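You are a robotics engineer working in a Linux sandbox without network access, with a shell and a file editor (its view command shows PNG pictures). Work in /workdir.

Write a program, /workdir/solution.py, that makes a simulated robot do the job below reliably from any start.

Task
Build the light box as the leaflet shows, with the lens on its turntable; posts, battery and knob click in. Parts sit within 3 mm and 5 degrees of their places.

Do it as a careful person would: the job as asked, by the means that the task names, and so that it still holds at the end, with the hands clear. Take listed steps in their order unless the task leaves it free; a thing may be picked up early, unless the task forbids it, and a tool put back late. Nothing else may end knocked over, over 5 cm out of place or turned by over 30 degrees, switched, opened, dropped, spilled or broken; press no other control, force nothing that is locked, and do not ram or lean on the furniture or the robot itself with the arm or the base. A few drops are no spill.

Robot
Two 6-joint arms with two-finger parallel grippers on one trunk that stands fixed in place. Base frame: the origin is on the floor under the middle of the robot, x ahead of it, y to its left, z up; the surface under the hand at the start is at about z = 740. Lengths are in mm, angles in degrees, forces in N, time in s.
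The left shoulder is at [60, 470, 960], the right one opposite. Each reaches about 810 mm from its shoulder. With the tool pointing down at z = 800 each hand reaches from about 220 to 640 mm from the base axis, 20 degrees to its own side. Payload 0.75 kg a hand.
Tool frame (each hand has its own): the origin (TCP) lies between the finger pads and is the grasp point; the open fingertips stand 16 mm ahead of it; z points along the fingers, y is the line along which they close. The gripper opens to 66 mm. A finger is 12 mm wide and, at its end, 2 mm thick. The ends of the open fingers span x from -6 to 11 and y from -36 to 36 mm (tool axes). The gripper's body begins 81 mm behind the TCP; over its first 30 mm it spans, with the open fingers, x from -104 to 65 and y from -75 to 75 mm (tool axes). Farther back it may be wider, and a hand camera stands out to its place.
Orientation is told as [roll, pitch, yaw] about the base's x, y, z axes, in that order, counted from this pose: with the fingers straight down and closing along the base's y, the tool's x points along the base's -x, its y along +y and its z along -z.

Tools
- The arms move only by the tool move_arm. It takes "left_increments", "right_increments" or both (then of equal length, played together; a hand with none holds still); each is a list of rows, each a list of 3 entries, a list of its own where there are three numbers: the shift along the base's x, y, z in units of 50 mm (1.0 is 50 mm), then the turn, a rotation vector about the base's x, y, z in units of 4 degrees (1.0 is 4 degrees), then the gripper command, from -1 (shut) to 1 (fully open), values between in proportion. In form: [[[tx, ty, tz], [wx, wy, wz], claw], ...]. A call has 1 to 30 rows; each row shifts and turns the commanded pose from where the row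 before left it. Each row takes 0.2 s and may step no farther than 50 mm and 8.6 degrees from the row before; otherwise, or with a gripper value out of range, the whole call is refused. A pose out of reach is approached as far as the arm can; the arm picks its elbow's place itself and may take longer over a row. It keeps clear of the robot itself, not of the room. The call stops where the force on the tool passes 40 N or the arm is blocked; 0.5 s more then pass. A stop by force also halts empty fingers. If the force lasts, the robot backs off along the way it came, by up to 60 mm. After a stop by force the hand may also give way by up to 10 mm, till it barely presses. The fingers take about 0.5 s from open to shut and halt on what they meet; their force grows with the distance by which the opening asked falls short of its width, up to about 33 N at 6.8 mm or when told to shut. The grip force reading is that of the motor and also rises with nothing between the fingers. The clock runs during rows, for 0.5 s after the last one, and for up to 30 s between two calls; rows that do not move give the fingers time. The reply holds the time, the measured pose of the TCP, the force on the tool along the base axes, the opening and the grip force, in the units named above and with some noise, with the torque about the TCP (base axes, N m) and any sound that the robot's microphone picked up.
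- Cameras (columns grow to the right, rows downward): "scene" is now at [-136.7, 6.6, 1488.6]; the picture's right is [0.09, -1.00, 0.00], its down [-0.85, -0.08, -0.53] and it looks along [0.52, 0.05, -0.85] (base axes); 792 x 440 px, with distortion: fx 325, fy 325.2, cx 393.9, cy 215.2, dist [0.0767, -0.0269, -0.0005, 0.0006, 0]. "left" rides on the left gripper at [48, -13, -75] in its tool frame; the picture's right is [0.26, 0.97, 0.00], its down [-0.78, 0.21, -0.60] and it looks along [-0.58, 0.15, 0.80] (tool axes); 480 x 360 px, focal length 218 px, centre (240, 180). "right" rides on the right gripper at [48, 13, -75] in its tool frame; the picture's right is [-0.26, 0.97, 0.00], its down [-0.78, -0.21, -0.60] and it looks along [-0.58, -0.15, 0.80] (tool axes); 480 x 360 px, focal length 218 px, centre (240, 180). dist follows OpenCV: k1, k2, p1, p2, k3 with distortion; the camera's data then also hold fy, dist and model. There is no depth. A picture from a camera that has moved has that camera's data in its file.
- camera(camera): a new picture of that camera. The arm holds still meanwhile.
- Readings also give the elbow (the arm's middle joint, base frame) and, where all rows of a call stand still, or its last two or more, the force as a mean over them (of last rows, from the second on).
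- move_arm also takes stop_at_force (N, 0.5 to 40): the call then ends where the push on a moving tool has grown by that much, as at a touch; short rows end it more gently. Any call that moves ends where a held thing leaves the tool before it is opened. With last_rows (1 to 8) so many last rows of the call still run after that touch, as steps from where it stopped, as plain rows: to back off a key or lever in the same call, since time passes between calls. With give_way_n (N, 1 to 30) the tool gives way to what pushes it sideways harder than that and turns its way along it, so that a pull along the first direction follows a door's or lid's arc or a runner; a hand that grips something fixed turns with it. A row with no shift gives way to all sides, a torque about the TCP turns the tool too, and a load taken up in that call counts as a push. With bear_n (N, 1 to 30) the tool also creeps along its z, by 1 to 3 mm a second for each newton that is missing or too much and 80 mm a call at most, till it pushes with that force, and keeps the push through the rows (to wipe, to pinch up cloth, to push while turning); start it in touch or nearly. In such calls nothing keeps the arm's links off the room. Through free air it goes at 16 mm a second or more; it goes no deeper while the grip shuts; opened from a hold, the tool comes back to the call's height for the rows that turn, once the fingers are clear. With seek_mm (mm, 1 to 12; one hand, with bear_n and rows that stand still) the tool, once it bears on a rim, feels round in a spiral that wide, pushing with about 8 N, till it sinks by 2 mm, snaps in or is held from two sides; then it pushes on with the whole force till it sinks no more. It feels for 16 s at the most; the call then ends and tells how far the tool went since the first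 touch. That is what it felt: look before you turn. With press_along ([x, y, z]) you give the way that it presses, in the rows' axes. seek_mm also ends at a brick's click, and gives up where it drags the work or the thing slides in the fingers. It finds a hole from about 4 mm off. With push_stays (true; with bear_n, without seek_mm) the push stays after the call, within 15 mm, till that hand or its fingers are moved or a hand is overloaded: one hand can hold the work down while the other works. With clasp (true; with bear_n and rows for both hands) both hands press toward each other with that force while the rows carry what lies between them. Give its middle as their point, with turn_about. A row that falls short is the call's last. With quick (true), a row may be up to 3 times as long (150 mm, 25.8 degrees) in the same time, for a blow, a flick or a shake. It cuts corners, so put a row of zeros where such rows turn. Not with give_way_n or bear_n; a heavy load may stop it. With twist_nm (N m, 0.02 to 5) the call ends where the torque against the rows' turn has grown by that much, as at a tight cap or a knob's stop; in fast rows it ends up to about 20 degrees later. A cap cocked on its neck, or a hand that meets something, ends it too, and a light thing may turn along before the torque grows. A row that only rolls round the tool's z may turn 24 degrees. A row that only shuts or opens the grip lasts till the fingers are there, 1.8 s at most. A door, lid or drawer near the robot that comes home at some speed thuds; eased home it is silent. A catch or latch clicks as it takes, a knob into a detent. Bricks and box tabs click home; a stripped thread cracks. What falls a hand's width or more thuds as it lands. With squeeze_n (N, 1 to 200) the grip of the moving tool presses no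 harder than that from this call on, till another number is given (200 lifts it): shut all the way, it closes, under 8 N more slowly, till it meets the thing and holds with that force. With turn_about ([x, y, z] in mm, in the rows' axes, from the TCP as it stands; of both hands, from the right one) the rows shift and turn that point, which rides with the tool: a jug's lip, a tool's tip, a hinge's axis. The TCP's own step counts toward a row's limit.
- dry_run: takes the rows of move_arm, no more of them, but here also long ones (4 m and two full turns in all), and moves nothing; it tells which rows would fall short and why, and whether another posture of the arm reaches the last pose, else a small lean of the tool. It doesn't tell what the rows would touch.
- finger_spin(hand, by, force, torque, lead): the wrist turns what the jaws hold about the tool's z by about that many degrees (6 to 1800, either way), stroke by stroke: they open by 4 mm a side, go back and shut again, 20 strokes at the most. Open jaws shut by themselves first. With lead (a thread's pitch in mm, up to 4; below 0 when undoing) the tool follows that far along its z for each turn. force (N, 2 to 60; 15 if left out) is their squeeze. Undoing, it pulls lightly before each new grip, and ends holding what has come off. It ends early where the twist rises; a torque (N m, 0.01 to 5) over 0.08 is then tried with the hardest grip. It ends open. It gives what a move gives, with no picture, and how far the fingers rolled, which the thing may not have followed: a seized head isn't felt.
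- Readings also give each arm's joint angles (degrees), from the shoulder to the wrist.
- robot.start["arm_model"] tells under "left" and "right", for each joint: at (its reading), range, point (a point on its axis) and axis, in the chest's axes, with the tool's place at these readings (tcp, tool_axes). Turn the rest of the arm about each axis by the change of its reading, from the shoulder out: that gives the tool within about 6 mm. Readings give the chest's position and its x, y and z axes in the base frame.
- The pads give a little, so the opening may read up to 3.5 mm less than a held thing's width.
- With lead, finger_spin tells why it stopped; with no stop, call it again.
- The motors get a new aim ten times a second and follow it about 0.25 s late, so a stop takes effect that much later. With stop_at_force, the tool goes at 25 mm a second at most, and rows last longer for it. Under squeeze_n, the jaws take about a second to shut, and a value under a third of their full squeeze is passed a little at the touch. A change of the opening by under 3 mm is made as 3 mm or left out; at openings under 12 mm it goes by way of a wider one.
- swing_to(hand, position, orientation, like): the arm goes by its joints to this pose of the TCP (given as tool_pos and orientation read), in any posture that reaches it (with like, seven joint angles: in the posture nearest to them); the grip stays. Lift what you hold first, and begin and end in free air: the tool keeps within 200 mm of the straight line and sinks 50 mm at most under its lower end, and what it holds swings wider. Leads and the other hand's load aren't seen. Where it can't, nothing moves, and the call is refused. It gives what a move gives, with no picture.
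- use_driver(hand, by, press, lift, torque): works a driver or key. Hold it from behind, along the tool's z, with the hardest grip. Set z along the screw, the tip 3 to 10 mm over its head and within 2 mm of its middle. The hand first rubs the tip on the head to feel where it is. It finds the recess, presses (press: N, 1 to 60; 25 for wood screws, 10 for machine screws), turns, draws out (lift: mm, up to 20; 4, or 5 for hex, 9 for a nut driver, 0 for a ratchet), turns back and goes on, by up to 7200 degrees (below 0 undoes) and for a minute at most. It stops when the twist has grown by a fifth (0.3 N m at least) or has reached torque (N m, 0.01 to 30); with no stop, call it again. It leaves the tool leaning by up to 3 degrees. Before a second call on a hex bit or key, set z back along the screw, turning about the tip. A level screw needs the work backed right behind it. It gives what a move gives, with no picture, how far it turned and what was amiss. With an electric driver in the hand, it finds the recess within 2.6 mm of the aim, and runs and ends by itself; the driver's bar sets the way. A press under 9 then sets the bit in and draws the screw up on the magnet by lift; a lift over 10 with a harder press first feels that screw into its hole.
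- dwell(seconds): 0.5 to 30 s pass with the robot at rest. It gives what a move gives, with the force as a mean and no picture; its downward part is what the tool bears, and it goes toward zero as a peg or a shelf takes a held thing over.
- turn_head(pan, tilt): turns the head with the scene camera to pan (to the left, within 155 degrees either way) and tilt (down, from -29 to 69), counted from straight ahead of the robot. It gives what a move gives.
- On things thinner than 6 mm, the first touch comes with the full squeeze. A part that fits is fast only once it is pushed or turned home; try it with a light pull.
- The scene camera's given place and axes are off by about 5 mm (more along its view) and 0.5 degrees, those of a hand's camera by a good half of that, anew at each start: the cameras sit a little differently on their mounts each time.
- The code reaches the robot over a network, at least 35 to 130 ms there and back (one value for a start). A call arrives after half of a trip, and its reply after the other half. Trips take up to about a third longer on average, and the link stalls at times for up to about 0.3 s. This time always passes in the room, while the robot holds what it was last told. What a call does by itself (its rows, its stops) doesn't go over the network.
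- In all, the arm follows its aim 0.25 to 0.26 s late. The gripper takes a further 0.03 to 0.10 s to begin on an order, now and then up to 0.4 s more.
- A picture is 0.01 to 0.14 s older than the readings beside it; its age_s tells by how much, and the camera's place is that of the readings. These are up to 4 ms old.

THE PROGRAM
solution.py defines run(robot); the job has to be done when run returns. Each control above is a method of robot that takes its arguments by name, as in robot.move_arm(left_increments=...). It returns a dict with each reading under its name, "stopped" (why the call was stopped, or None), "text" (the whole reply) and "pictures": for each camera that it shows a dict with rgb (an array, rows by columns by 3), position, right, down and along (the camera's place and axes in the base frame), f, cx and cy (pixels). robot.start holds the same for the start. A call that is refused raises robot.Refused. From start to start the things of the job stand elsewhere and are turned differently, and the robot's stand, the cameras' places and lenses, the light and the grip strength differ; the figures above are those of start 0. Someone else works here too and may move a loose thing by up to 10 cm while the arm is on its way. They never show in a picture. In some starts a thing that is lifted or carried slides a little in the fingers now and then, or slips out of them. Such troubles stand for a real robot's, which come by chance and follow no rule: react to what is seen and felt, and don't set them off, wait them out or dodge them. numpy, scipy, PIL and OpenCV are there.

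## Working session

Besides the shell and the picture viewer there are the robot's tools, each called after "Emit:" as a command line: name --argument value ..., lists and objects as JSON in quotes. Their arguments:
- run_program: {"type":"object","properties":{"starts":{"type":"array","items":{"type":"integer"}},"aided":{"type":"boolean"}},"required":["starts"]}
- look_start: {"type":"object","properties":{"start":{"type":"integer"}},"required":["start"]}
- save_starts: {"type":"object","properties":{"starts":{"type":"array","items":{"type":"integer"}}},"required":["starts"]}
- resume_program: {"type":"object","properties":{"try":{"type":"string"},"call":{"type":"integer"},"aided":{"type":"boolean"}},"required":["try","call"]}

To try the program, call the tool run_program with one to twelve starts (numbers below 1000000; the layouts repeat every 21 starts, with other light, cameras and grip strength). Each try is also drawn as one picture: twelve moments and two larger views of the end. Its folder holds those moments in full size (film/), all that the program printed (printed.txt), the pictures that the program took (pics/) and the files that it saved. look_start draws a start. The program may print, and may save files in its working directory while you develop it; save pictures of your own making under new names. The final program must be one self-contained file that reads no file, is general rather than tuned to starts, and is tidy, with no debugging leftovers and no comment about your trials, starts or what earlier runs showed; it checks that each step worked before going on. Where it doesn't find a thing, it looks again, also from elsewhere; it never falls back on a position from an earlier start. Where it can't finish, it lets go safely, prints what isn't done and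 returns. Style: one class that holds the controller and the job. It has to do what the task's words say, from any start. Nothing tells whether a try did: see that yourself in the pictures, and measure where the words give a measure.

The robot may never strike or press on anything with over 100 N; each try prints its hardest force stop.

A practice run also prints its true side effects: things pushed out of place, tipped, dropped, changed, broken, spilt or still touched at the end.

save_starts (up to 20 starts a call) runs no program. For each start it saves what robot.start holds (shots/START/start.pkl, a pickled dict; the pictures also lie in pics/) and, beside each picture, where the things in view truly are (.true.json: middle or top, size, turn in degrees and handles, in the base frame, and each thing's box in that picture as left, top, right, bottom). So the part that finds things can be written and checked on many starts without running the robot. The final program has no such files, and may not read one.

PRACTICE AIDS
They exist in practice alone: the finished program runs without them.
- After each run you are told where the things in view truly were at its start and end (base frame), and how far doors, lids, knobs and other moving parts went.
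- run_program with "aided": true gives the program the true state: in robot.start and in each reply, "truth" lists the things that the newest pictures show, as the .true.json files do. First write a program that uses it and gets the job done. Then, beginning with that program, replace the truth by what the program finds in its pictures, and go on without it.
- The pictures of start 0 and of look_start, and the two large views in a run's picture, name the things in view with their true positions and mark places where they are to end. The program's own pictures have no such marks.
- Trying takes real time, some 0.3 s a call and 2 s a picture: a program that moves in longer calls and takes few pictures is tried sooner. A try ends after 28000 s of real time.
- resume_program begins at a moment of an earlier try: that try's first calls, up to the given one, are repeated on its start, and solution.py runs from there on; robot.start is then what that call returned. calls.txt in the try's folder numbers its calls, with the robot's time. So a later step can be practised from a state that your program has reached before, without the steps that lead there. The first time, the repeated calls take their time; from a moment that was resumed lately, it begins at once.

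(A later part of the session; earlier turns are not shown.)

```bash
cd /workdir; cat src/7_*.py | sed -n 420,640p; cat src/6_*.py
```

```text
    def seat(self, arm, place, tool, home):
        """Gives a lowered load the last push. Tells whether it is safe to let go."""
        part, sort = arm.load, arm.load.kind
        if sort.clicks and home:
            self.press(arm, tool(1), (14, 22, 29))
        elif self.height(part, place) < 4:
            self.steer(arm, tool(-2), -Z, put(part.T, sort.feet))
        if self.clicked:
            return True
        self.ease(arm)
        self.check_load(arm, self.other(arm))
        aside = np.abs(self.stand_off(part, place)[:, 1 if len(sort.feet) > 1 else slice(2)]).max()
        return aside < sort.play + 3 * (sort.entry > 0) and self.height(part, place) < max(sort.entry - 5, 3)

    def press(self, arm, tool, forces):
        """Pushes down, harder each time, till there is a click."""
        for force in forces:
            if self.clicked or self.bear_down(arm, tool, force) or self.world(arm.tool)[2, 3] < tool[2, 3] - 7:
                break
        self.doubt(self.deck, [0.7, 0.7, 0.01, 0.01, 0.01, 0.2])

    def press_top(self, part):
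        """Presses a part home with the fingertips; they stand on both sides of a post's pin."""
        gap, top = (10 if part.kind is POST else 0), 2 * part.kind.middle
        plan = self.plan_touch(put(self.world(part), [top])[0] + 14 * Z, gap, -14 * Z, -Z)
        plan.tool = shift(z=-14) @ plan.tool
        self.bring_tips(plan, gap, part)
        self.settle(plan.arm, shift(z=3) @ plan.tool, -Z, [TIP], 1.2)
        self.steer(plan.arm, plan.tool, -Z, [TIP])
        self.press(plan.arm, plan.tool, (14, 26, 34, 40, 48))
        self.ease(plan.arm)
        self.slide(plan.arm, shift(z=30) @ self.aimed(plan.arm))

    def insert(self, arm, place, grip, home):
        """Lowers a load into a place, which is its home or else its rack, and lets go."""
        part, sort, watcher = arm.load, arm.load.kind, self.other(arm)
        turn = min(sort.turns, key=lambda turn: norm(untwist(inv(self.deck.T @ place @ turn @ inv(part.T)) @ grip)))

        def tool(height):
            return shift(z=height) @ self.deck.T @ place @ turn @ inv(part.T)

        hover = sort.entry + HOVER
        tools = [tool(hover), tool(hover / 2), tool(0), tool(0) @ shift(z=-STAND_OFF)]
        self.make_way(arm, tools)
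        self.travel(arm, self.solve(arm, tool(hover)))
        self.check_load(arm)
        self.clicked, sides = False, [unit(self.world(part)[:3, 3] - self.world(arm.camera)[:3, 3])]
        for attempt in range(8):
            for views in range(3):
                if self.uncertainty(part) > sort.play / 3 or views == attempt % 2 == 0:
                    self.watch(arm, tools, sides)
            self.line_up(arm, place @ turn, tool, lambda: self.watch(arm, tools, sides))
            with suppress(InterruptedError):
                if self.lower(arm, place @ turn, tool) and self.seat(arm, place @ turn, tool, home):
                    break
            self.ease(arm)
            self.slide(arm, shift(z=hover - 2 - self.stand_off(part, place @ turn)[:, 2].min()) @ self.aimed(arm))
            self.doubt(self.deck, [0.7, 0.7, 0.01, 0.01, 0.01, 0.15])
            self.check_load(arm, arm, watcher)
        else:
            raise RuntimeError(f"the {sort.name} does not go in")
        self.put_down(arm, self.deck if home else self.board, [1.5, 1.5, 1.5, 1, 1, 1.5])
        if not home:
            part.T = part.origin
        elif part.T[2, 3] < place[2, 3] - 2:
            part.T = place @ turn

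    def miss(self, part, place):
        """How far a part lies from a place: on the level, upward, and turned. And the place's like turn for it."""
        sort = part.kind
        errors = untwist(frame(-sort.middle) @ inv(place @ sort.turns) @ part.T @ frame(sort.middle))
        best = norm(errors[:, 3:]).argmin()
        error = errors[best]
        return np.array([norm(error[:2]), error[2], norm(error[3:5] if len(sort.turns) > 9 else error[3:])]), place @ sort.turns[best]

    def measure(self, part):
        """Fits a part from where the hands stand, else from a better place."""
        part.sure = any([self.look(arm, part).met[0] for arm in self.arms])
        if not part.sure and (view := self.inspect(self.outline(part), part, nearest=part.kind.nearest)):
            part.sure = bool(view.met[0])

    def confirm(self, part, place):
        """Books a part that was let go as built in, if it is; one that has not clicked yet is pressed home first."""
        self.measure(part)
        if part.kind.clicks and not self.clicked and part.sure and (self.miss(part, place)[0] < [3, 7, 6]).all():
            self.press_top(part)
            self.doubt(part, [0.3, 0.3, 1.5, 0.3, 0.3, 0.3])
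            self.measure(part)
        miss, exact = self.miss(part, place)
        if part.kind.clicks and (self.clicked or part.sure and (miss < [2, 0.8, 3]).all()):
            part.T, part.fast = exact, True
            self.doubt(part, [0.2, 0.2, 0.2, 0.1, 0.1, 0.3], anew=True)
        elif part.kind.clicks or not part.sure or (miss > [2.5, 2.9, 4]).any():
            raise RuntimeError(f"the {part.name} is not home")
        part.place = place

    def holder(self):
        return next((arm for arm in self.arms if arm.load), None)

    def deliver(self, place, home=True):
        """Puts the load into a place if the grip allows it, and tells so; else changes the grip."""
        arm = self.holder()
        part, sort = arm.load, arm.load.kind
        cost, tool = self.access(arm, sort, self.deck.T @ place, inv(part.T)[None], arm.width, sort.entry + HOVER,
                                 self.room(part), leeway=2)
        if cost[0] < 12:
            self.insert(arm, place, tool[0], home)
        else:
            self.change_grip(arm, self.final_grips(part, place))
        return cost[0] < 12

    def put_back(self):
        """Returns a load to where it was taken from."""
        for _ in range(3):
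            arm = self.holder()
            if arm and arm.load.kind.colour:
                self.set_down(arm, self.board.T @ arm.load.origin)
            elif arm:
                self.deliver(inv(self.deck.T) @ self.board.T @ arm.load.origin, home=False)

    def step(self, sort, place):
        """One step of the leaflet."""
        if self.holder() and self.holder().load.kind is not sort:
            self.put_back()
        if sort is LENS and not self.holder():
            self.draw_deck()
        for _ in range(6):
            if self.holder():
                part = self.holder().load
                if self.deliver(place):
                    return self.confirm(part, place)
            else:
                self.find(sort)
                parts = self.loose(sort)
                parts = [part for part in parts if norm((self.world(part) - self.deck.T @ place)[:2, 3]) < 25] or parts
                if plan := self.plan_fetch(parts, self.final_grips(parts[0], place)):
                    self.pick(plan)
                elif sort.set_down:
                    self.rake(parts[0])
                else:
                    break
        raise RuntimeError(f"the {sort.name} can't be brought to its place")

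    def recover(self):
        """After trouble: finds out what the hands still hold, and gets empty ones clear."""
        for arm in self.arms:
            self.rest(arm)
            part = arm.load
            if part and part.parent is arm.tool and not self.holds(arm):
                self.hang(part, self.board, FIXED, frame())
                part.T, part.sure, arm.load = part.origin, False, None
                self.doubt(part, [3, 3, 3, 2, 2, 4], anew=True)
            elif part and part.parent is not arm.tool:
                self.let_go(arm)

    def persist(self, action, *arguments, tries=5):
        """Tries an action till it works. Tells whether it did."""
        for attempt in range(tries):
            try:
                if attempt:
                    self.recover()
                action(*arguments)
                return True
            except (RuntimeError, InterruptedError, self.robot.Refused) as trouble:
                print(f"Trouble: {trouble}.")
        return False

    def review(self):
        """Looks over the finished work and strikes off what has come out of place."""
        def astray(part):
            return (self.miss(part, part.place)[0] > [3, 3, 5]).any()

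        lying, sides, seen = [part for part in self.parts if part.place is not None and not part.fast], [], False
        for part in lying:
            self.doubt(part, [1, 1, 1, 0.5, 0.5, 0.5])
        for _ in range(2):
            view = self.inspect(put(self.deck.T, grid([-95, 0, 95], [-85, 0, 85], [80, 170])), *lying, sides=sides, nearest=240)
            seen = seen | (np.array(view.met if view else [0] * len(lying)) > 0)
        for part, found in zip(lying, seen):
            if astray(part) or not found:
                part.T = self.miss(part, part.place)[1]
                self.doubt(part, [2, 2, 2, 1, 1, 1], anew=True)
                view = self.inspect(self.outline(part), part, nearest=part.kind.nearest)
                if view and view.met[0] and astray(part):
                    part.place = None

    def empty_hands(self):
        self.recover()
        self.put_back()

    def build(self):
        if self.persist(self.survey, tries=2):
            for _ in range(2):
                if not all(self.built(place) or self.persist(self.step, sort, place) for sort, place in STEPS):
                    break
                self.persist(self.review, tries=2)
                if all(self.built(place) for _, place in STEPS):
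                    break
            self.persist(self.empty_hands, tries=2)
            self.persist(self.return_deck, tries=3)
            self.persist(self.park, *self.arms, tries=2)
        undone = [sort.name for sort, place in STEPS if not self.built(place)]
        print("Not done: " + ", ".join(undone) + "." if undone else "The light box is built.")


def run(robot):
    LightBoxBuilder(robot).build()
    # ------------------------------------------------------------ moving

    def send(self, arm, orders):
        """Plays joint orders as rows. Gives the reason for a stop, if any."""
        q = [arm.order]
        for order in orders:
            q += list(np.linspace(q[-1], order, 2 + int(strides(arm.side, np.array([q[-1], order]))[0] / 0.9))[1:])
        for at in range(0, len(q) - 1, 30):
            some = np.array(q[at:at + 31])
            poses = links(arm.side, some - sag(some))[-1]
            shifts, turns = np.diff(poses[:, :3, 3], axis=0), untwist(poses[1:] @ inv(poses[:-1]))[:, 3:]
            rows = [[(by / 50).tolist(), (turn / 4).tolist(), arm.claw] for by, turn in zip(shifts, turns)]
            reply = self.robot.move_arm(**{arm.name + "_increments": rows})
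            before, arm.order = arm.read, some[-1]
            self.take_readings(reply)
            self.wander(arm, norm((arm.read - before) * LEVERS))
            self.clicked |= any(word in str(reply.get("heard")) for word in ("snap", "click"))
            if reply["stopped"]:
                self.rest(arm)
                return reply["stopped"]
        return None

    def rest(self, arm):
        """Takes the posture that the arm has come to as the one that it was told."""
        arm.aim, arm.order = arm.read.copy(), arm.read.copy()

    def wander(self, arm, way):
        """The farther a hand goes, the less its present error tells about the next."""
        kept = np.exp(-(way / 250)**1.5)
        arm.tool.T = twist(kept * untwist(arm.tool.T))
        self.cov[arm.tool.at] *= kept
        self.cov[:, arm.tool.at] *= kept
        self.doubt(arm.tool, np.sqrt(1 - kept**2) * np.array(DRIFT))

    def give(self, arm, q, force):
        """How far the joints yield while the fingers exert a force."""
        pad = frame(put(self.tool_at(arm, q), [PAD])[0])
        return force @ joint_steps(arm.side, q, pad)[:3] / RAD / 1000 / STIFFNESS

    def follow(self, arm, postures, trust=1.0, force=None):
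        """Moves through postures, leading each joint by its slack."""
        aims = np.vstack([arm.aim, paced(arm.side, np.vstack([arm.aim, postures - arm.offset]))])
        steps, lead, orders = np.diff(aims, axis=0), np.clip(arm.order - arm.aim, -slack(arm.aim), slack(arm.aim)), []
        for aim, step in zip(aims, np.vstack([steps[:1], steps])):
            lead = np.where(np.abs(step * LEVERS) > 0.08, np.sign(step) * slack(aim), lead)
            orders.append(aim + lead + (0 if force is None else self.give(arm, aim + arm.offset, force)))
        self.carry_out(arm, orders, aims[-1], trust)

    def carry_out(self, arm, orders, aim, trust):
        """Sends orders that should end at an aim. `trust` is the share of the miss at the end that is laid
        to the arm's own errors and not to chance or to a touch."""
        arm.aim = aim
        if stopped := self.send(arm, [*orders, orders[-1]]):
            raise InterruptedError(f"the {arm.name} arm was stopped: {stopped}")
        miss = trust * (arm.read - arm.aim)
        arm.aim, arm.order = arm.aim + miss, arm.order + miss

    def aimed(self, arm):
        return self.tool_at(arm, arm.aim + arm.offset)

    def straight(self, arm, T):
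        """Postures on the straight line from where the tool is aimed to T."""
        start = self.aimed(arm)
        step = untwist(inv(start) @ T)
        q = self.solve(arm, start @ twist(np.linspace(0, 1, 2 + int(norm(step) / 10))[1:, None] * step))
        if not np.isfinite(strain(arm, q, 4)).all() or np.abs(q[-1] - arm.aim).max() > 90:
            raise RuntimeError(f"the {arm.name} arm can't go straight there")
        return q

    def slide(self, arm, T, trust=1.0):
        """Goes straight to T. Gives by how much the tool fell short, in the base frame."""
        self.follow(arm, self.straight(arm, T), trust)
        return T[:3, 3] - self.world(arm.tool)[:3, 3]

    def steer(self, arm, T, heading, points, trust=0.0):
        """Shifts the hand, without the turns that the robot makes only coarsely, so that points of the tool come
        to lie as at T: closely across a heading and roughly along it. Gives by how much each point fell short."""
        told, goals = links(arm.side, arm.order - sag(arm.order))[-1], put(T, points)
        by = (goals - put(self.world(arm.tool), points)).mean(0)
        for scale in (8, 4, 2, 0.8, 0.3, 0.1):
            tries = np.vstack([by, by + scale * self.random.normal(size=(300, 3))])
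            orders = order_for(arm.side, frame(tries) @ told)
            aims = np.clip(arm.read, orders - slack(orders), orders + slack(orders))
            errors = put(self.tool_at(arm, aims + arm.offset), points) - goals
            errors -= 0.6 * dot(errors, heading)[..., None] * heading
            idle = np.abs(orders - aims - arm.order + arm.aim).sum(1)
            beyond = np.maximum(orders - sag(orders) - HIGHEST_JOINTS - 4 * SPARE, 0).sum(1)
            best = (dot(errors, errors).mean(1) + 0.4 * idle + 1000 * beyond).argmin()
            by = tries[best]
        shares = np.linspace(0, 1, 2 + int(norm(by) / 10))[1:, None]
        self.carry_out(arm, order_for(arm.side, frame(shares * by) @ told), aims[best], trust)
        return goals - put(self.world(arm.tool), points)

    def settle(self, arm, T, heading, points, within):
        """Steers toward T in short steps along a heading, till points of the tool lie near enough to their lines."""
        for back in (6, 4, 2, 0):
            if norm(np.cross(self.steer(arm, frame(-back * heading) @ T, heading, points, 0.55), heading)).max() < within:
                return

    def bear_down(self, arm, T, force):
        """Pushes straight down, the tool being at T. Gives the reason for a stop, if any."""
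        q = self.solve(arm, T)
        give = self.give(arm, q, -force * Z)
        stopped = self.send(arm, [q - arm.offset + give + np.clip(12 * give, -slack(q), slack(q))] * 3)
        arm.aim = arm.read
        return stopped

    def ease(self, arm):
        """Stops pushing and stays."""
        self.send(arm, arm.read[None])
        self.rest(arm)

    def set_gap(self, arm, gap):
        claw = float(2 * gap / WIDEST - 1)
        if claw != arm.claw:
            arm.claw = claw
            self.send(arm, arm.order[None])

    def way_to(self, arm, goal, margins):
        """A route with the widest margin that can be had; the other arm makes way where it must."""
        other = self.other(arm)
        for margin in margins:
            path = self.route(arm, goal, margin)
            if path is None and other.load is None and not self.parked(other):
                aside = self.route(other, PARKED, margin)
                if aside is not None:
                    self.follow(other, aside[1:])
                    path = self.route(arm, goal, margin)
            if path is not None:
                break
        return path

    def travel(self, arm, goal):
        path = self.way_to(arm, goal, (22, 14, 8, 4))
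        if path is None:
            raise RuntimeError(f"no free way for the {arm.name} arm")
        self.follow(arm, path[1:])

    def parked(self, arm):
        return np.abs(self.posture(arm) - PARKED).max() < 5

    def park(self, *arms):
        for arm in sorted(arms, key=lambda arm: -self.world(arm.tool)[2, 3]):
            if not self.parked(arm):
                self.travel(arm, PARKED)

    def sweep(self, arm, tools):
        """The balls of an arm at tool frames that it is about to go to."""
        centres, radii = self.balls(arm, self.solve(arm, np.array(tools)), WIDEST)
        return np.c_[centres.reshape(-1, 3), np.tile(radii, len(tools))]

    def make_way(self, arm, tools):
        other = self.other(arm)
        if self.clearance(other, self.posture(other), other.gap, self.room(), None, self.sweep(arm, tools)) < 8:
            self.park(other)
```

```bash
cd /workdir; cat src/4_*.py
```

```text
# ---------------------------------------------------------------- the job

DRIFT = [0.7, 0.7, 0.7, 0.15, 0.15, 0.15]  # what an arm's error changes by from posture to posture
SLIDE = np.array([1.5, 0.4, 1.5, 0.4, 1.5, 0.4])  # how a part may shift between the pads
KNOCK = np.array([6, 6, 0.01, 0.01, 0.01, 2])  # how a thing may shift on its support
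FIXED = [0.01] * 6


def strain(arm, q, leeway=0):
    """Cost of postures; infinite beyond the joints' limits."""
    q = q - arm.offset
    over = np.stack([(42 - q[..., 2]) / 10, (30 - q[..., 4]) / 8, (q[..., 4] - 105) / 8,
                     (np.abs(q[..., 3]) - 120) / 25, (np.abs(q[..., 5]) - 135) / 20], -1)
    allowed = ((q > LOWEST_JOINTS - leeway * SPARE) & (q < HIGHEST_JOINTS + leeway * SPARE)).all(-1)
    return np.where(allowed, (np.maximum(over, 0)**2).sum(-1), np.inf)


def cheapest(costs, surcharge, chunk=48, patience=30):
    """Index and total of the least cost, working out the dear surcharge only where it can matter."""
    order = np.argsort(costs)[:np.isfinite(costs).sum()]
    best, least = None, np.inf
    for at in range(0, min(len(order), chunk * patience), chunk):
        some = order[at:at + chunk]
        if costs[some[0]] + 0.3 >= least:
            break
        totals = costs[some] + surcharge(some)
        if totals.min() < least:
            best, least = some[totals.argmin()], totals.min()
    return best, least


def best_of(plans):
    return min((plan for plan in plans if plan), key=lambda plan: plan.cost, default=None)


def apart(a, a_radii, b, b_radii):
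    """The least gap between two sets of balls."""
    squares = dot(a, a)[..., :, None] + dot(b, b)[..., None, :] - 2 * a @ np.swapaxes(b, -1, -2)
    return (np.sqrt(np.maximum(squares, 0)) - a_radii[:, None] - b_radii).min((-1, -2))


def opening(width):
    return np.minimum(width + 16, WIDEST)


class LightBoxBuilder:
    """Sees, plans and moves. A step that goes wrong raises an error and is tried again."""

    def __init__(self, robot):
        self.robot = robot
        self.random = np.random.default_rng(0)
        self.nodes, self.cov = [], np.zeros((0, 0))
        self.arms = [self.new_arm("left", -1), self.new_arm("right", 1)]
        self.neck = self.new_node("neck", None, frame(), FIXED)
        self.head = self.new_node("scene", self.neck, frame(), [5, 5, 8, 0.6, 0.6, 0.6])
        self.deck = self.new_node("deck", None, frame(), FIXED, edges=DECK_EDGES, solids=DECK_SOLIDS)
        self.board = self.new_node("board", None, frame(), FIXED, solids=BOARD_SOLIDS)
        self.parts, self.illusions = [], []
        self.clicked = False
        for sort, T in RACKED:
            self.new_part(sort, T, [1, 0.7, 0.7, 0.7, 0.7, 2 if sort is POST else 0.5]).sure = True
        self.take_readings(robot.start)
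        for arm in self.arms:
            self.rest(arm)

    # ------------------------------------------------------------ what is where

    def new_node(self, name, parent, T, spread, **more):
        """A frame that hangs on another one and takes six numbers of the filter's state."""
        at = len(self.cov)
        node = Record(name=name, parent=parent, T=T, at=slice(at, at + 6), arm=None, solids=None, tint=np.zeros(3), fast=False)
        vars(node).update(more)
        self.cov = np.pad(self.cov, (0, 6))
        self.nodes.append(node)
        self.doubt(node, spread)
        return node

    def new_arm(self, name, side):
        arm = Record(name=name, side=side, offset=np.zeros(6), claw=1.0, load=None, width=0.0, hand=hand_balls(side))
        arm.hand[:, 3] += np.where(arm.hand[:, 4] == 0, 4, 1.2 - arm.hand[:, 2] / 40)
        arm.joints = self.new_node("joints", None, frame(), [1, 1, 1, 2.5, 2.5, 4], arm=arm)
        arm.flange = self.new_node("flange", arm.joints, frame(), [1.5, 1.5, 1.5, 0.3, 0.3, 0.3])
        arm.tool = self.new_node("fingers", arm.flange, frame(), DRIFT, edges=finger_edges(WIDEST), fast=True)
        arm.camera = self.new_node(name, arm.tool, camera_mount(side), [2.5, 2.5, 2.5, 0.3, 0.3, 0.3])
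        return arm

    def new_part(self, sort, T, spread):
        part = self.new_node(sort.name, self.board, T, spread, kind=sort, edges=sort.edges, solids=sort.solids,
                             tint=sort.tint, place=None, sure=False)
        self.parts.append(part)
        return part

    def other(self, arm):
        return self.arms[arm is self.arms[0]]

    def held(self, body):
        return any(body.parent is arm.tool for arm in self.arms)

    def ground(self, points):
        """Height of table, board, rack or deck under points in the board's frame."""
        T = inv(self.deck.T) @ self.board.T
        return np.maximum(top_of(BOARD_SOLIDS, points), top_of(DECK_SOLIDS[:2], points[..., :2] @ T[:2, :2].T + T[:2, 3]))

    def posture(self, arm):
        return arm.read + arm.offset

    def world(self, node):
        if node.arm:
            return links(node.arm.side, self.posture(node.arm))[-1]
        return node.T if node.parent is None else self.world(node.parent) @ node.T

    def doubt(self, node, spread, about=frame(), anew=False):
        """Widens, or sets anew, the uncertainty of a node, by spreads along the axes of `about`."""
        if anew:
            self.cov[node.at], self.cov[:, node.at] = 0, 0
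        carry = adjoint(about)
        self.cov[node.at, node.at] += carry @ np.diag(np.square(spread)) @ carry.T

    def hang(self, part, parent, spread, about):
        """Makes a part ride with another frame; `about` is given in the base frame."""
        T = self.world(part)
        part.parent, part.T = parent, inv(self.world(parent)) @ T
        self.doubt(part, spread, inv(T) @ about, anew=True)

    def influence(self, node, into):
        """How the filter's state moves a node, as a step of the frame `into`."""
        A = np.zeros((6, len(self.cov)))
        while node is not None:
            if node.arm:
                A[:, node.at] = joint_steps(node.arm.side, self.posture(node.arm), into)
            else:
                A[:, node.at] = adjoint(inv(into) @ self.world(node))
            node = node.parent
        return A

    def uncertainty(self, part):
        """How far a part's feet may lie from where they are thought to be over the deck; height counts half."""
        spreads = []
        for foot in frame(put(self.world(part), part.kind.feet)):
            A = (self.influence(part, foot) - self.influence(self.deck, foot))[:3] * [[1], [1], [0.5]]
            spreads.append(np.linalg.eigvalsh(A @ self.cov @ A.T)[-1])
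        return np.sqrt(max(spreads))

    def correct(self, change):
        for node in self.nodes:
            if node.arm:
                node.arm.offset = node.arm.offset + change[node.at]
            else:
                node.T = node.T @ twist(change[node.at])

    def take_readings(self, reply):
        for arm in self.arms:
            axes = Rotation.from_euler("xyz", reply[arm.name + "_orientation"], degrees=True).as_matrix()
            arm.read = joints_for(arm.side, frame(reply[arm.name + "_tool_pos"], axes) @ pointing(0, 0))
            arm.gap = reply[arm.name + "_finger_gap"]

    # ------------------------------------------------------------ seeing

    def take_picture(self, arm=None):
        """A view through a hand's camera, or through the head's."""
        camera = arm.camera if arm else self.head
        picture = self.robot.camera(camera=camera.name)["pictures"][camera.name]
        axes = np.array([picture["right"], picture["down"], picture["along"]]).T
        T = frame(picture["position"], Rotation.from_matrix(axes).as_matrix())
        view = Record(camera=camera, arm=arm, image=cv2.GaussianBlur(picture["rgb"].astype(np.float32), (0, 0), 0.6),
                      focal=np.array([picture["f"], picture.get("fy", picture["f"])]), dist=picture.get("dist"),
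                      centre=np.array([picture["cx"], picture["cy"]]) - 0.5)
        view.free = np.pad(np.ones(np.subtract(view.image.shape[:2], 12), np.float32), 6)
        if arm:
            arm.read = joints_for(arm.side, T @ inv(camera_mount(arm.side)))
        else:
            self.neck.T = T
        return view

    def look(self, arm=None, *bodies):
        """Takes a picture and fits the deck and some bodies to it. Gives the view with each body's share of edges met."""
        view = self.take_picture(arm)
        if arm:
            self.mask_fingers(view)
        self.doubt(self.deck, [0.15, 0.15, 0.001, 0.001, 0.001, 0.03])
        view.met = [self.fit(view, body) for body in (self.deck,) + bodies][1:]
        return view

    def mask_fingers(self, view):
        fingers = np.ones_like(view.free)
        for way in (-1, 1):
            corners = (np.vstack([FINGER, FINGER_ROOT]) + [0, view.arm.gap / 2, 0]) * [1, way, 1]
            blank_out(fingers, project(view, put(inv(view.camera.T), corners)))
        view.free *= cv2.erode(fingers, np.ones((7, 7)))

    def blockers(self, but=None):
        """Balls of the arms that may stand in a line of sight."""
        sets = [self.balls(arm, self.posture(arm), arm.gap) for arm in self.arms if arm is not but]
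        return np.vstack([np.c_[centres, radii] for centres, radii in sets])

    def edges_in_view(self, view, body, T):
        edges = body.edges[facing(inv(T)[:3, 3], body.edges)[0]]
        points = put(T, edges[:, :3])
        edges = edges[(points[:, 2] > 15) & (sample(view.free, project(view, points)) > 0.99)]
        if body.solids is not None:
            eye = self.world(view.camera)
            room = self.room(body, more=[(eye @ T, body.solids)] * (len(body.solids) > 1))
            edges = edges[~hidden(eye[:3, 3], put(eye @ T, edges[:, :3]), room, self.blockers(view.arm))]
        return edges

    def match(self, view, body, T, cov):
        """The step, within cov, that lays a body at T on its edges in a view, and how many of them it meets."""
        edges = self.edges_in_view(view, body, T)
        if len(edges) >= 12:
            step = search_edges(view, T, edges, body.tint, cov, self.random)
            edges = self.edges_in_view(view, body, T @ twist(step))
        if len(edges) >= 12:
            step, after, met = fit_edges(view, T, edges, body.tint, cov, step)
            if step @ np.linalg.solve(cov, step) < 45:
                return Record(step=step, cov=after, met=met, count=met * len(edges))
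        return Record(met=0.0, count=0)

    def mishap(self, body):
        """The covariance of a shift that a body may have suffered unnoticed."""
        if self.held(body):
            carry = adjoint(inv(body.T) @ frame(PAD)) * SLIDE * 5
            carry[:, 4] *= max(1, 70 / body.solids[0, 3:6].max())
        else:
            carry = adjoint(frame(axes=body.T[:3, :3].T)) * KNOCK
        return carry @ carry.T

    def expect(self, view, body):
        """Where a body is thought to be before a camera, how the filter's state moves it there, and the covariance."""
        there = self.world(body)
        A = self.influence(body, there) - self.influence(view.camera, there)
        return inv(self.world(view.camera)) @ there, A, A @ self.cov @ A.T + 1e-6 * np.eye(6)

    def fit(self, view, body, least=0.45):
        """Corrects the state by a body's edges in a view, if enough of them are met. Gives their share, or 0."""
        T, A, cov = self.expect(view, body)
        match, bold, mishap = self.match(view, body, T, cov), None, self.mishap(body)
        if match.met < (0.66 if self.held(body) else 0.88) and not body.fast:
            bold = self.match(view, body, T, cov + mishap)
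            if bold.met > max(match.met + 0.1, 0.6) and bold.count > max(match.count + 4, 25):
                self.cov[body.at, body.at] += mishap
                match, cov = bold, cov + mishap
        if match.met < least:
            return 0.0
        gain = np.linalg.solve(cov, A @ self.cov).T
        for _ in range(3):
            self.correct(gain @ untwist(inv(self.world(body)) @ self.world(view.camera) @ T @ twist(match.step)))
        self.cov -= gain @ (cov - match.cov) @ gain.T
        self.cov = (self.cov + self.cov.T) / 2
        if match is bold and self.held(body):
            self.cov[body.at, body.at] += mishap / 9
        return match.met

    def turn_battery(self, view, part):
        """Tells the battery's sides apart by its outline, its ends by the label and the seam, and its faces by the label."""
        def marks_seen(T):
            way = np.sign(inv(T)[1, 3])
            points = grid(np.arange(4, 60, 0.5), [13 * way], np.arange(-20, 21, 2))[:, ::-1]
            face = np.log(sample(view.image.min(2), project(view, put(T, points))) + 30).reshape(-1, 21)
            rows, white = np.median(face, 1), face > np.median(face) + 0.35
            seam = max(abs(rows[k - 3] + rows[k + 3] - 2 * rows[k]) - abs(rows[k - 3] - rows[k + 3]) for k in range(19, 28))
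            return 3 * (white[58:98].mean() - white[14:54].mean()) + min(seam, 0.2), white[58:98].mean() > 0.04, way

        middle, first, cov, choices = frame(part.kind.middle), part.T, self.cov.copy(), []
        for turn in middle @ spin(Y, [0, 90, 180, 270]) @ inv(middle):
            self.turn_over(part, turn)
            T, _, prior = self.expect(view, part)
            if (match := self.match(view, part, T, prior)).met:
                merit, labelled, way = marks_seen(T @ twist(match.step))
                face = spin(Z, 180 * (labelled == (way > 0)))
                choices.append(Record(cost=-match.met - merit, turn=turn @ face))
            part.T, self.cov = first, cov.copy()
        if choices:
            self.turn_over(part, best_of(choices).turn)

    def turn_over(self, part, turn):
        """Gives a part's frame another place in the part."""
        part.T, carry = part.T @ turn, adjoint(inv(turn))
        self.cov[part.at] = carry @ self.cov[part.at]
        self.cov[:, part.at] = self.cov[:, part.at] @ carry.T

    def unexplained(self, view):
        """The pixels on which neither the robot nor a known raised thing lies."""
        mask, back = view.free.copy(), inv(self.world(view.camera))
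        placed = [(self.world(part), part.solids) for part in self.parts]
        placed += [(base.T, base.solids[1:] * [1, 1, 0, 1, 1, 0, 1] + [0, 0, -8, 0, 0, 12, 0]) for base in (self.deck, self.board)]
        for T, solids in placed:
            for solid in solids:
                points = put(back @ T, skin([solid + [0, 0, 0, 2, 2, 1, 0]], max(solid[3:6]) / 2))
                if points[:, 2].min() > 10:
                    blank_out(mask, project(view, points))
        balls = self.blockers(view.arm)
        points = put(back, balls[:, :3])
        for pixel, depth, radius in zip(project(view, points), points[:, 2], balls[:, 3]):
            if depth > radius and norm(pixel) < 3000:
                cv2.circle(mask, pixel.round().astype(int), int(view.focal[0] * (radius + 8) / depth) + 1, 0, -1)
        return mask

    def detect(self, view, sort, spots):
        """The resting pose, at one of some spots of the board's frame, that best covers a patch of a part's colour."""
        to_camera = inv(self.world(view.camera)) @ self.board.T
        spots = np.c_[spots, self.ground(spots)]
        view.span = int(np.clip(90 * view.focal[0] / np.median(norm(put(to_camera, spots))), 5, 200))
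        mask = self.unexplained(view)
        layers = np.dstack([likeness(view, sort.colour) * mask, mask])
        best, most = None, 0.0
        for rest in sort.rests:
            solid = sort.solids[0]
            middle, floor = put(rest, [sort.middle])[0], put(rest, skin(sort.solids))[:, 2].min()
            rest = shift(-middle[0], -middle[1], -floor) @ rest
            body = put(rest, skin([solid - [0, 0, 0, 1.5, 1.5, 1.5, 0]], 5))
            inside, size = body[self.random.permutation(len(body))[:48]], np.abs(body[:, :2]).max()
            hull = circle(solid[3], 0)[::3, :3] if solid[6] else grid([-1, 1], [-1, 1], [0]) * solid[3:6]
            hull = put(rest, np.vstack([hull + solid[:3] + way * solid[5] * Z for way in (-1, 1)]))
            lit = sample(layers, project(view, put(to_camera, spots + body.mean(0))))[:, 0]
            near = spots[np.argsort(-lit)[:min(2500, (lit > 0.15).sum())]]
            for yaw in [0] if solid[6] and abs(rest[2, 2]) > 0.9 else np.arange(0, 180, 300 / (size + 10)):
                poses = to_camera @ frame(near) @ spin(Z, yaw)
                within = sample(layers, project(view, put(poses, inside))).mean(1)
                around, shares = borders(project(view, put(poses, hull)), 1 + 4 * view.focal[0] / norm(poses[:, :3, 3]))
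                without = (sample(layers, around) * shares[..., None]).sum((0, 2))
                merit = within[:, 0] / np.maximum(within[:, 1], 0.7) - without[:, 0] / np.maximum(without[:, 1], 0.3)
                if len(near) and merit.max() > most:
                    best, most = frame(near[merit.argmax()]) @ spin(Z, yaw) @ rest, merit.max()
        return best, most
```

```bash
cd /workdir; cat src/2_*.py src/3_*.py
```

```text
# ---------------------------------------------------------------- the kit
# The deck's frame lies on its top at the centre pin, x toward the leaflet. The deck is loose on the work
# board, whose frame is where the deck's is at first. A part's frame lies at its foot, z up as it is built in.

DECK_HEIGHT, TABLE_TOP, BOARD_TOP = 768.0, -28.0, -20.0
WORK_AREA = grid(np.arange(-210, 270, 3), np.arange(-500, 460, 3))
SEARCH_PLACES = [(160, 220), (160, 80), (160, -120), (20, 150), (120, 360), (-20, 300), (60, -300), (-150, 80),
                 (-120, -320), (-165, -180), (-165, -40)]
HANDY_DECK = 448.0  # here both arms reach all round the deck with bent elbows
LONGEST_DRAW = 70.0  # any farther, and the near posts would stand beyond the board's edge
LEFT_MOVED = 44.0  # how far from its first place the deck may stay
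STICK_HEIGHT, STICK_LIFT = 21.0, 34.0  # of a pushing post's foot over the board, and between strokes
SPAN, POST_HEIGHT, RAIL_HEIGHT, TURNTABLE_TOP = 95.0, 140.0, 12.0, 26.0
SHAFT, POCKET = (-11.0, -134.0, 0.0), (37.0, -134.0, -11.0)
CORNERS = [(SPAN, -SPAN), (SPAN, SPAN), (-SPAN, -SPAN), (-SPAN, SPAN)]
BOARD_SOLIDS = np.array([block(-160, 200, -400, 400, -60, BOARD_TOP), block(-121, -89, 144, 366, -40, -2),
                         block(-3, 13, 181, 339, -40, 5), block(107, 123, 181, 339, -40, 5)])
DECK_SOLIDS = np.array([block(-110, 110, -110, 110, -40, 0), block(-29, 74, -155, -100, -40, 0),
                        drum(3.5, -5, 13), drum(3, -5, 10, *SHAFT[:2])])
DECK_EDGES = np.vstack(
    [rim(-110, 110, -110, 110, 0, mark=BRIGHTER, step=6)]
    + [rim(x - 6.3, x + 6.3, y - 6.3, y + 6.3, 0, mark=BRIGHTER, hole=True) for x, y in CORNERS]
    + [line((-29, -155, 0), (74, -155, 0), Z, -Y), line((-29, -155, 0), (-29, -112, 0), Z, -X),
       line((74, -155, 0), (74, -112, 0), Z, X)])
LEAFLET = shift(222, 0, TABLE_TOP) @ spin(Y, 27), np.array([block(0, 60, -200, 300, 0, 330)])
SURROUNDINGS = np.array([block(-500, 1500, -1200, 1200, 500, 740), block(-500, 195, -700, 700, 500, 810)]
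                        + [drum(r, 700, top, 60, y) for r, top in ((130, 830), (60, 980)) for y in (-470, 470)])


def pinches(points, closing, width, cost):
    """Grips at points of a part, closing along one of its axes and coming from all round that axis."""
    along = X if closing is Z else -Z
    turns = frame(axes=np.c_[np.cross(closing, along), closing, along]) @ spin(Z, [0, 180])
    frames = each(frame(points), each(turns, spin(Y, np.arange(0, 360, 7.5)))) @ frame(-PAD)
    return frames, np.full(len(frames), float(width)), cost(put(frames, [PAD])[:, 0], frames[:, :3, 2])


def kind(name, solids, edges, grips, turns, tint=(0, 0, 0), **traits):
    """A sort of part. It fits in `turns` ways round its z, goes into its place over the last `entry` mm, if its `feet`
    are within `play`, bears a `shove` where it sticks, and lies about in one of its `rests`."""
    solids = np.array(solids, float)
    frames, widths, costs = (np.concatenate(column) for column in zip(*grips))
    balls = hand_balls(1)
    balls[:, 3] += np.where(balls[:, 4] == 0, 5, -0.5)
    points = put(frames, balls[:, :3] + (widths[:, None] / 2 * balls[:, 4])[..., None] * Y)
    keep = (distance(points, arrange([(frame(), solids)])) > balls[:, 3]).all(1)
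    if turns > 1:
        keep &= frames[:, :3, 1].sum(1) > 0
    defaults = dict(colour=None, clicks=False, set_down=False, rise=25.0, rests=[frame()], feet=np.zeros((1, 3)),
                    play=2.0, shove=12, under=None, nearest=120, sights=circle(solids[0, 3] + 2, 2)[:, :3])
    return Record(name=name, solids=solids, edges=np.vstack(edges), balls=filling(solids), tint=unit(tint),
                  grips=frames[keep], widths=widths[keep], costs=costs[keep], middle=solids[0, :3],
                  turns=spin(Z, np.arange(turns) * 360 / turns), **{**defaults, **traits})


def slant(direction):
    return np.arccos(np.clip(-direction[:, 2], -1, 1)) / RAD


def post_edges():
    side = [line((10, 10, 0), (10, 10, POST_HEIGHT), X, Y), line((6, 6, -14), (6, 6, 0), X, Y, SHADED, 3)]
    for way in (-1, 1):
        side += [line((10, 2.6 * way, 0), (10, 2.6 * way, POST_HEIGHT), X, -way * Y, BRIGHTER, 10),
                 line((10, 2.6 * way, 0), (10, 10 * way, 0), -Z, X),
                 line((10, 2.6 * way, POST_HEIGHT), (10, 10 * way, POST_HEIGHT), Z, X)]
    return [moved(turn, np.vstack(side)) for turn in spin(Z, [0, 90, 180, 270])]


def battery_edges():
    """A foot with sharp edges and a chamfer, under a body with round ones."""
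    edges = [rim(-27.8, 27.8, -12.9, 12.9, 3.5, -Z, CURVED, step=4), rim(-25.5, 25.5, -10.6, 10.6, 0.3, -Z, step=4)]
    edges[0][:, 6:9] = unit(1.5 * edges[0][:, 9:12] - Z)
    edges[1][:, 9:12] = unit(1.5 * edges[1][:, 9:12] - Z)
    for a, b in grid([-1, 1], [-1, 1]):
        corner, mirror = np.array([24.8 * a, 10 * b, 60.6]), np.array([a, b, 1])
        edges.append(line(mirror * [27.8, 12.9, 3], mirror * [27.8, 12.9, 15], a * X, b * Y, step=3))
        for end, one, two in (([1, 1, 0.27], X, Y), ([0, 1, 1], Y, Z), ([1, 0, 1], X, Z)):
            normals = [mirror * (np.cos(angle) * one + np.sin(angle) * two) for angle in np.arange(0, 91, 15) * RAD]
            edges += [line(corner + 3 * first, corner * end + 3 * first, first, second, CURVED, 4) for first, second in
                      zip(normals, normals[1:])]
    return edges


def beam(name, half_length, half_width, height, pins, **traits):
    holes = [circle(4.25, height, mark=BRIGHTER, hole=True, x=x) for x in (-SPAN, SPAN)]
    return kind(name, [block(-half_length, half_length, -half_width, half_width, 0, height)]
                + [drum(3, height - 1, height + 11, x) for x in pins],
                [box_edges(half_length, half_width, 0, height)] + holes,
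                [pinches(grid(np.arange(-84, 85, 12), [0], [10]), Y, 2 * half_width,
                         lambda at, way: (at[:, 0] / 35)**2 + (slant(way) / 60)**2)], 2, entry=11.0,
                feet=grid([-SPAN, SPAN], [0], [0]), play=2.4, nearest=170, sights=grid([-95, -60, 0, 60, 95], [-13, 13], [-12, 6]), **traits)


def panel(name, **traits):
    points = np.vstack([grid(np.arange(-72, 73, 12), [0], [125]), grid([-77, 77], [0], [35, 65, 95])])
    return kind(name, [block(-89, 89, -1.5, 1.5, 0, 137)], [box_edges(89, 1.5, 0, 137, 6)],
                [pinches(points, Y, 3, lambda at, way: (at[:, 0] / 40)**2 + (slant(way) / 70)**2)], 2,
                entry=POST_HEIGHT, rise=150.0, nearest=170, sights=grid([-85, -45, 0, 45, 85], [-3, 3], [0, 30]),
                feet=grid([-87, 87], [0], [0]), play=1.3, shove=0, under=POST, **traits)


TURNTABLE = kind("turntable", [drum(29, 13.5, 24), drum(17.5, 0, 14)],
                 [circle(29, 24), circle(29, 13.5, -Z), barrel(29, 13.5, 24), circle(17.5, 0.3, -Z), barrel(17.5, 0, 13)],
                 [pinches([(0, 0, 19)], Y, 58, lambda at, way: (slant(way) / 40)**2)], 24, (-1, -1, -1),
                 colour="dark", entry=11.0, set_down=True)
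LENS = kind("lens", [drum(23.7, 0, 45.3)],
            [circle(23.4, 45.3, mark=CURVED), circle(23.4, 44.3, mark=DARKER), circle(24.1, 38.3, mark=BRIGHTER),
             barrel(23.5, 38.5, 43.5), barrel(24.25, 22, 34), barrel(23.6, 8, 19)],
            [pinches([(0, 0, 28), (0, 0, 36)], Y, 49, lambda at, way: (slant(way) / 40)**2)], 24, (-1, -1, -1),
            colour="red ring", under=TURNTABLE, entry=0.0, set_down=True)
KNOB = kind("knob", [drum(11, 0, 18)], [circle(11, 18), circle(11, 0, -Z), barrel(11, 0, 18)],
            [pinches([(0, 0, 12)], Y, 22, lambda at, way: (slant(way) / 40)**2)], 24, (1, -0.3, -0.7),
            colour="orange", entry=10.0, clicks=True, set_down=True)
BATTERY = kind("battery", [block(-28, 28, -13, 13, 0, 64)], battery_edges(),
               [pinches(grid([0], [0, -4], [18, 32, 46]), X, 56, lambda at, way: (at[:, 2] / 16 - 2)**2 - at[:, 1] / 4),
                pinches(grid([0], [0], [32, 50]), Y, 26, lambda at, way: (slant(way) / 60)**2),
                pinches(grid([-12, 0, 12], [-5], [32]), Z, 64, lambda at, way: 7 + np.abs(at[:, 0]) / 12)], 1, (-1, 0.6, -0.4),
               colour="green", entry=11.0, clicks=True, set_down=True, rise=35.0, rests=[spin(X, -90)])
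POST = kind("post", [block(-10, 10, -10, 10, 0, POST_HEIGHT), block(-6, 6, -6, 6, -16, 1),
                     drum(3.1, POST_HEIGHT - 1, POST_HEIGHT + 11)], post_edges(),
            [pinches(grid([0], [0], [45, 65, 85, 105, 120, 132]), Y, 20,
                     lambda at, way: ((at[:, 2] - 100) / 50)**2 + ((slant(way) - 50) / 35)**2)], 4,
            entry=16.0, clicks=True, rise=40.0, feet=grid([0], [0], [-16]), sights=grid([-11, 11], [-11, 11], [-20, 0, 30]))
# Held like this, a post hangs from the fingers as a stick with which to push things.
STICK_GRIPS = ((put(POST.grips, [PAD])[:, 0, 2] > 130) & (np.abs(slant(POST.grips[:, :3, 2]) - 52.5) < 3)
               & (POST.grips[:, 2, 0] < 0))
BACKDROP = panel("backdrop", tint=(-1, -0.2, 0.6))
DIFFUSER = panel("diffuser")
RAIL = beam("rail", 106, 9, RAIL_HEIGHT, (-50, 50), tint=(-1, -1, -1), colour="dark", under=POST)
BAR = beam("light bar", 107, 11, 13, (), tint=(0.6, 0.2, -1), colour="gold", under=RAIL)

# The leaflet's steps: a sort of part and its place on the deck.
STEPS = ([(TURNTABLE, shift(z=TURNTABLE_TOP - 24)), (LENS, shift(z=TURNTABLE_TOP)), (KNOB, frame(SHAFT)), (BATTERY, frame(POCKET))]
         + [(POST, shift(x, y)) for x, y in CORNERS]
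         + [(BACKDROP, shift(SPAN) @ spin(Z, 90)), (DIFFUSER, shift(y=-SPAN)), (DIFFUSER, shift(y=SPAN))]
         + [(RAIL, shift(0, y, POST_HEIGHT)) for y in (SPAN, -SPAN)]
         + [(BAR, shift(x, 0, POST_HEIGHT + RAIL_HEIGHT) @ spin(Z, 90)) for x in (50, -50)])
# Where the racks on the work board hold their parts.
RACKED = ([(POST, shift(-105, y, -2)) for y in (165, 225, 285, 345)] + [(BACKDROP, shift(60, 200, -17))]
          + [(DIFFUSER, shift(60, y, -17)) for y in (260, 320)])


def top_of(solids, points):
    """Height of some blocks, or else of the table, under points."""
    over = (np.abs(points[..., None, :2] - solids[:, :2]) <= solids[:, 3:5]).all(-1)
    return np.where(over, solids[:, 2] + solids[:, 5], TABLE_TOP).max(-1)


def skin(solids, step=3.0):
    """Points spread through solids, out to their surfaces."""
    points = []
    for solid in solids:
        inner = grid(*[np.linspace(-h, h, 2 + int(2 * h / step)) for h in solid[3:6]])
        if solid[6]:
            inner[:, :2] *= np.minimum(1, solid[3] / np.maximum(norm(inner[:, :2]), 1e-6))[:, None]
        points.append(inner + solid[:3])
    return np.vstack(points)


def contour(size, is_round, height):
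    """Points round a block or a drum of some half sizes."""
    if is_round:
        return circle(size[0], height)[::2, :3]
    square = grid(*[np.linspace(-1, 1, 7)] * 2, [1])
    return square[np.abs(square[:, :2]).max(1) == 1] * [size[0], size[1], height]


def pushed(half, rounding, rods, friction=0.5, gyration=32.0):
    """The poses that a block with rounded corners goes through as upright rods push it, each along its own
    row of points. Points are complex numbers in the block's first frame."""
    place, turn, poses = np.zeros(len(rods), complex), np.zeros(len(rods)), []
    for rod, way in zip(rods.T[1:], np.diff(rods).T):
        rod, way = np.exp(-1j * turn) * [rod - place, way]
        touch = np.clip(rod.real, -half[0], half[0]) + 1j * np.clip(rod.imag, -half[1], half[1])
        inward = np.exp(1j * np.angle(touch - rod))
        way, lever = way / inward, 1j * touch / inward
        force = way - lever * (lever.conj() * way).real / (gyration**2 + np.abs(lever)**2)
        force = 1 + 1j * np.clip(force.imag / np.maximum(force.real, 1e-3), -friction, friction)
        turning = (lever.conj() * force).real / gyration**2
        amount = np.maximum(rounding - np.abs(touch - rod), 0) / (1 + turning * lever.real)
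        place, turn = place + amount * force * inward * np.exp(1j * turn), turn + amount * turning
        poses.append(shift(place.real, place.imag) @ spin(Z, turn / RAD))
    return np.stack(poses, 1)


def settled(sort, T, ground):
    """The pose in which a part comes to rest from T, and whether it lies near a step in the ground."""
    points = put(T, skin(sort.solids))
    points = points[points[:, 2] < points[:, 2].min() + 1]
    middle = put(T, [sort.middle])[0]
    lever = points[:, :2] - middle[:2]
    rise, along_x, along_y = linprog([1, 0, 0], -np.c_[np.ones(len(points)), lever], points[:, 2] - ground(points),
                                     bounds=[(None, None), (-0.4, 0.4), (-0.4, 0.4)]).x
    about = frame(np.r_[middle[:2], points[:, 2].min()])
    uneven = np.ptp(ground(points[:, None] + grid([-4, 4], [-4, 4], [0]))) > 0
    return about @ twist([0, 0, rise, along_y / RAD, -along_x / RAD, 0]) @ inv(about) @ T, uneven


# ---------------------------------------------------------------- pictures

HUES = {"orange": (0.72, 0.45), "gold": (0.33, 0.9), "green": (-0.5, 0.3), "red": (0.8, 0.1)}


def project(view, points):
    """Pixels of points in the camera's frame."""
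    depth = np.maximum(points[..., 2], 1.0)
    x, y = points[..., 0] / depth, points[..., 1] / depth
    if view.dist is not None:
        k1, k2, p1, p2, k3 = view.dist
        r = np.minimum(x * x + y * y, 2.5)
        gain = 1 + r * (k1 + r * (k2 + r * k3))
        x, y = x * gain + 2 * p1 * x * y + p2 * (r + 2 * x * x), y * gain + p1 * (r + 2 * y * y) + 2 * p2 * x * y
    return np.stack([x, y], -1) * view.focal + view.centre


def sample(image, pixels):
    """The image at pixels of any shape; zero outside it."""
    flat = pixels.reshape(-1, 2).astype(np.float32)
    padded = np.vstack([flat, np.zeros((-len(flat) % 1024 + 1024, 2), np.float32)]).reshape(-1, 1024, 2)
    values = cv2.remap(image, padded, None, cv2.INTER_LINEAR)
    return values.reshape((-1,) + image.shape[2:])[:len(flat)].reshape(pixels.shape[:-1] + image.shape[2:])


def blank_out(mask, pixels):
    hull = cv2.convexHull(np.clip(pixels, -4000, 4000).round().astype(np.int32))
    cv2.fillConvexPoly(mask, hull, 0)


def borders(pixels, margin):
    """Pixels at a margin round the hull of each set of pixels, with their shares of its length."""
    ways = spin(Z, np.arange(0, 360, 11.25))[:, :2, 0]
    corners = np.take_along_axis(pixels, (pixels @ ways[::2].T).argmax(1)[..., None], 1)
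    sides = np.roll(corners, -1, 1) - corners
    points = corners + margin[:, None, None] * ways[1::2] + np.linspace(0.125, 0.875, 4)[:, None, None, None] * sides
    lengths = np.minimum(norm(sides), 8 * margin[:, None]) + 0.3 * margin[:, None]
    return points, lengths / lengths.sum(1, keepdims=True) / 4


def facing(eye, edges):
    """Which edge rows show toward an eye, and which of them are outline."""
    toward = unit(eye - edges[:, :3])
    a, b = dot(toward, edges[:, 6:9]), dot(toward, edges[:, 9:12])
    outline = (a > 0) != (b > 0)
    return np.where(np.abs(edges[:, 12]) == CURVED, outline, np.maximum(a, b) > 0.05), outline


def marks(view, T, edges, tint):
    """Pixels of edge rows, the direction across them, and the step in colour expected that way."""
    outline = facing(inv(T)[:3, 3], edges)[1]
    signed = np.abs(edges[:, 12]) == 1
    inward = np.where(signed[:, None], -edges[:, 9:12], -edges[:, 6:9] - edges[:, 9:12])
    pixels, ahead, inner = (project(view, put(T, edges[:, :3] + 0.2 * d)) for d in (0, edges[:, 3:6], inward))
    across = unit(ahead - pixels)[:, ::-1] * [-1, 1]
    across *= np.where(dot(across, inner - pixels) < 0, -1, 1)[:, None]
    by_mark = signed | (edges[:, 12] == SHADED)
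    return pixels, across, np.where(by_mark[:, None], np.sign(edges[:, 12:]) * unit([1, 1, 1]), outline[:, None] * tint)


def contrast(difference, expected):
    return np.where(expected.any(-1), dot(difference, expected), norm(difference)) / np.sqrt(3)


def pixel_steps(view, T, points, across):
    """How far each pixel goes across its edge for a step of the body."""
    pixels = project(view, put(T, points))
    slope = np.stack([dot(project(view, put(T, points + 0.1 * d)) - pixels, across) / 0.1 for d in (X, Y, Z)], 1)
    return np.hstack([slope, np.cross(points, slope) * RAD])


def nearest_steps(view, pixels, across, expected, reach):
    """Offset and strength of the likeliest step in colour within reach of each pixel."""
    offsets = np.arange(-reach - 1, reach + 1.01, 0.5)
    along = across[:, ::-1] * [1, -1]
    where = pixels[:, None] + offsets[:, None] * across[:, None]
    profile = sum(sample(view.image, where + k * along[:, None]) for k in (-1, 0, 1)) / 3
    strength = contrast(profile[:, 2:] - profile[:, :-2], expected[:, None])
    before, here, after = strength[:, :-2], strength[:, 1:-1], strength[:, 2:]
    peaks = (here >= before) & (here > after) & (here > 2)
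    merit = np.where(peaks, np.sqrt(np.abs(here)) * np.exp(-0.5 * (offsets[2:-2] / (0.8 * reach))**2), 0)
    best = np.arange(len(pixels)), merit.argmax(1)
    a, b, c = before[best], here[best], after[best]
    found = merit[best] > 0
    return np.where(found, offsets[best[1] + 2] + 0.25 * (a - c) / np.minimum(a - 2 * b + c, -1e-6), 0), b * found


def search_edges(view, T, edges, tint, cov, random):
    """The step of the body, among those that cov allows, that lays its edges best on the picture."""
    edges = edges[::1 + len(edges) // 90]
    pixels, across, expected = marks(view, T, edges, tint)
    root = np.linalg.cholesky(cov)
    spread = np.sqrt(np.mean(norm(pixel_steps(view, T, edges[:, :3], across) @ root)**2))
    best, scale = np.zeros((1, 6)), 1.3
    while spread * scale > 1.2:
        blur = np.clip(spread * scale / 5, 1, 4)
        image = cv2.GaussianBlur(view.image, (0, 0), blur)
        count = 2500 if spread * scale > 4 else 700
        tries = np.vstack([best, best[random.integers(len(best), size=count)] + scale * random.normal(size=(count, 6))])
        pixels = project(view, put(T @ twist(tries @ root.T), edges[:, :3]))
        step = contrast(sample(image, pixels + blur * across) - sample(image, pixels - blur * across), expected)
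        merit = (step / (np.abs(step) + 15) * sample(view.free, pixels)).mean(1) - 0.003 * dot(tries, tries)
        best, scale = tries[np.argsort(-merit)[:12]], scale / 2.5
    return best[0] @ root.T


def fit_edges(view, T, edges, tint, cov, step):
    """Refines a step of the body. Gives it with its covariance and the share of edge rows that were met."""
    prior = np.linalg.inv(cov)
    for reach in (4, 3, 2, 2):
        now = T @ twist(step)
        pixels, across, expected = marks(view, now, edges, tint)
        offset, strength = nearest_steps(view, pixels, across, expected, reach)
        strength *= sample(view.free, pixels) > 0.99
        J, change = pixel_steps(view, now, edges[:, :3], across), np.zeros(6)
        for width in np.array([0.6, 0.4, 0.25, 0.25]) * reach:
            weight = np.minimum(strength / 10, 1) / (1 + ((offset - J @ change) / width)**2)**2 / 0.7**2
            information = prior + J.T @ (J * weight[:, None])
            change = np.linalg.solve(information, J.T @ (weight * offset) - prior @ step)
        step = untwist(twist(step) @ twist(change))
    return step, np.linalg.inv(information), np.mean((strength > 3) & (np.abs(offset - J @ change) < 0.8))


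def likeness(view, colour):
    """From 0 to 1, how much each pixel has the colour of a part."""
    brightness = view.image.mean(2)
    bright = view.image[(brightness > np.median(brightness)) & (view.image.max(2) < 250)]
    logs = np.log((view.image + 12) / (np.median(bright, 0) + 12))
    chroma = logs[..., :2] - logs[..., 1:]

    def hue(name):
        aim = np.array(HUES[name])
        return np.clip(3 * chroma @ aim / dot(aim, aim) - 0.6, 0, 1) * np.clip((unit(chroma) @ unit(aim) - 0.85) / 0.1, 0, 1)

    dark = np.clip(-logs.max(2) / 0.7, 0, 1)
    if colour == "red ring":
        red = hue("red")
        filled = cv2.morphologyEx(np.maximum(dark, red), cv2.MORPH_CLOSE, np.ones((view.span // 10 * 2 + 1,) * 2))
        return (filled * np.minimum(2 * cv2.dilate(red, np.ones((view.span | 1,) * 2)), 1)).astype(np.float32)
    return (dark if colour == "dark" else hue(colour)).astype(np.float32)
```

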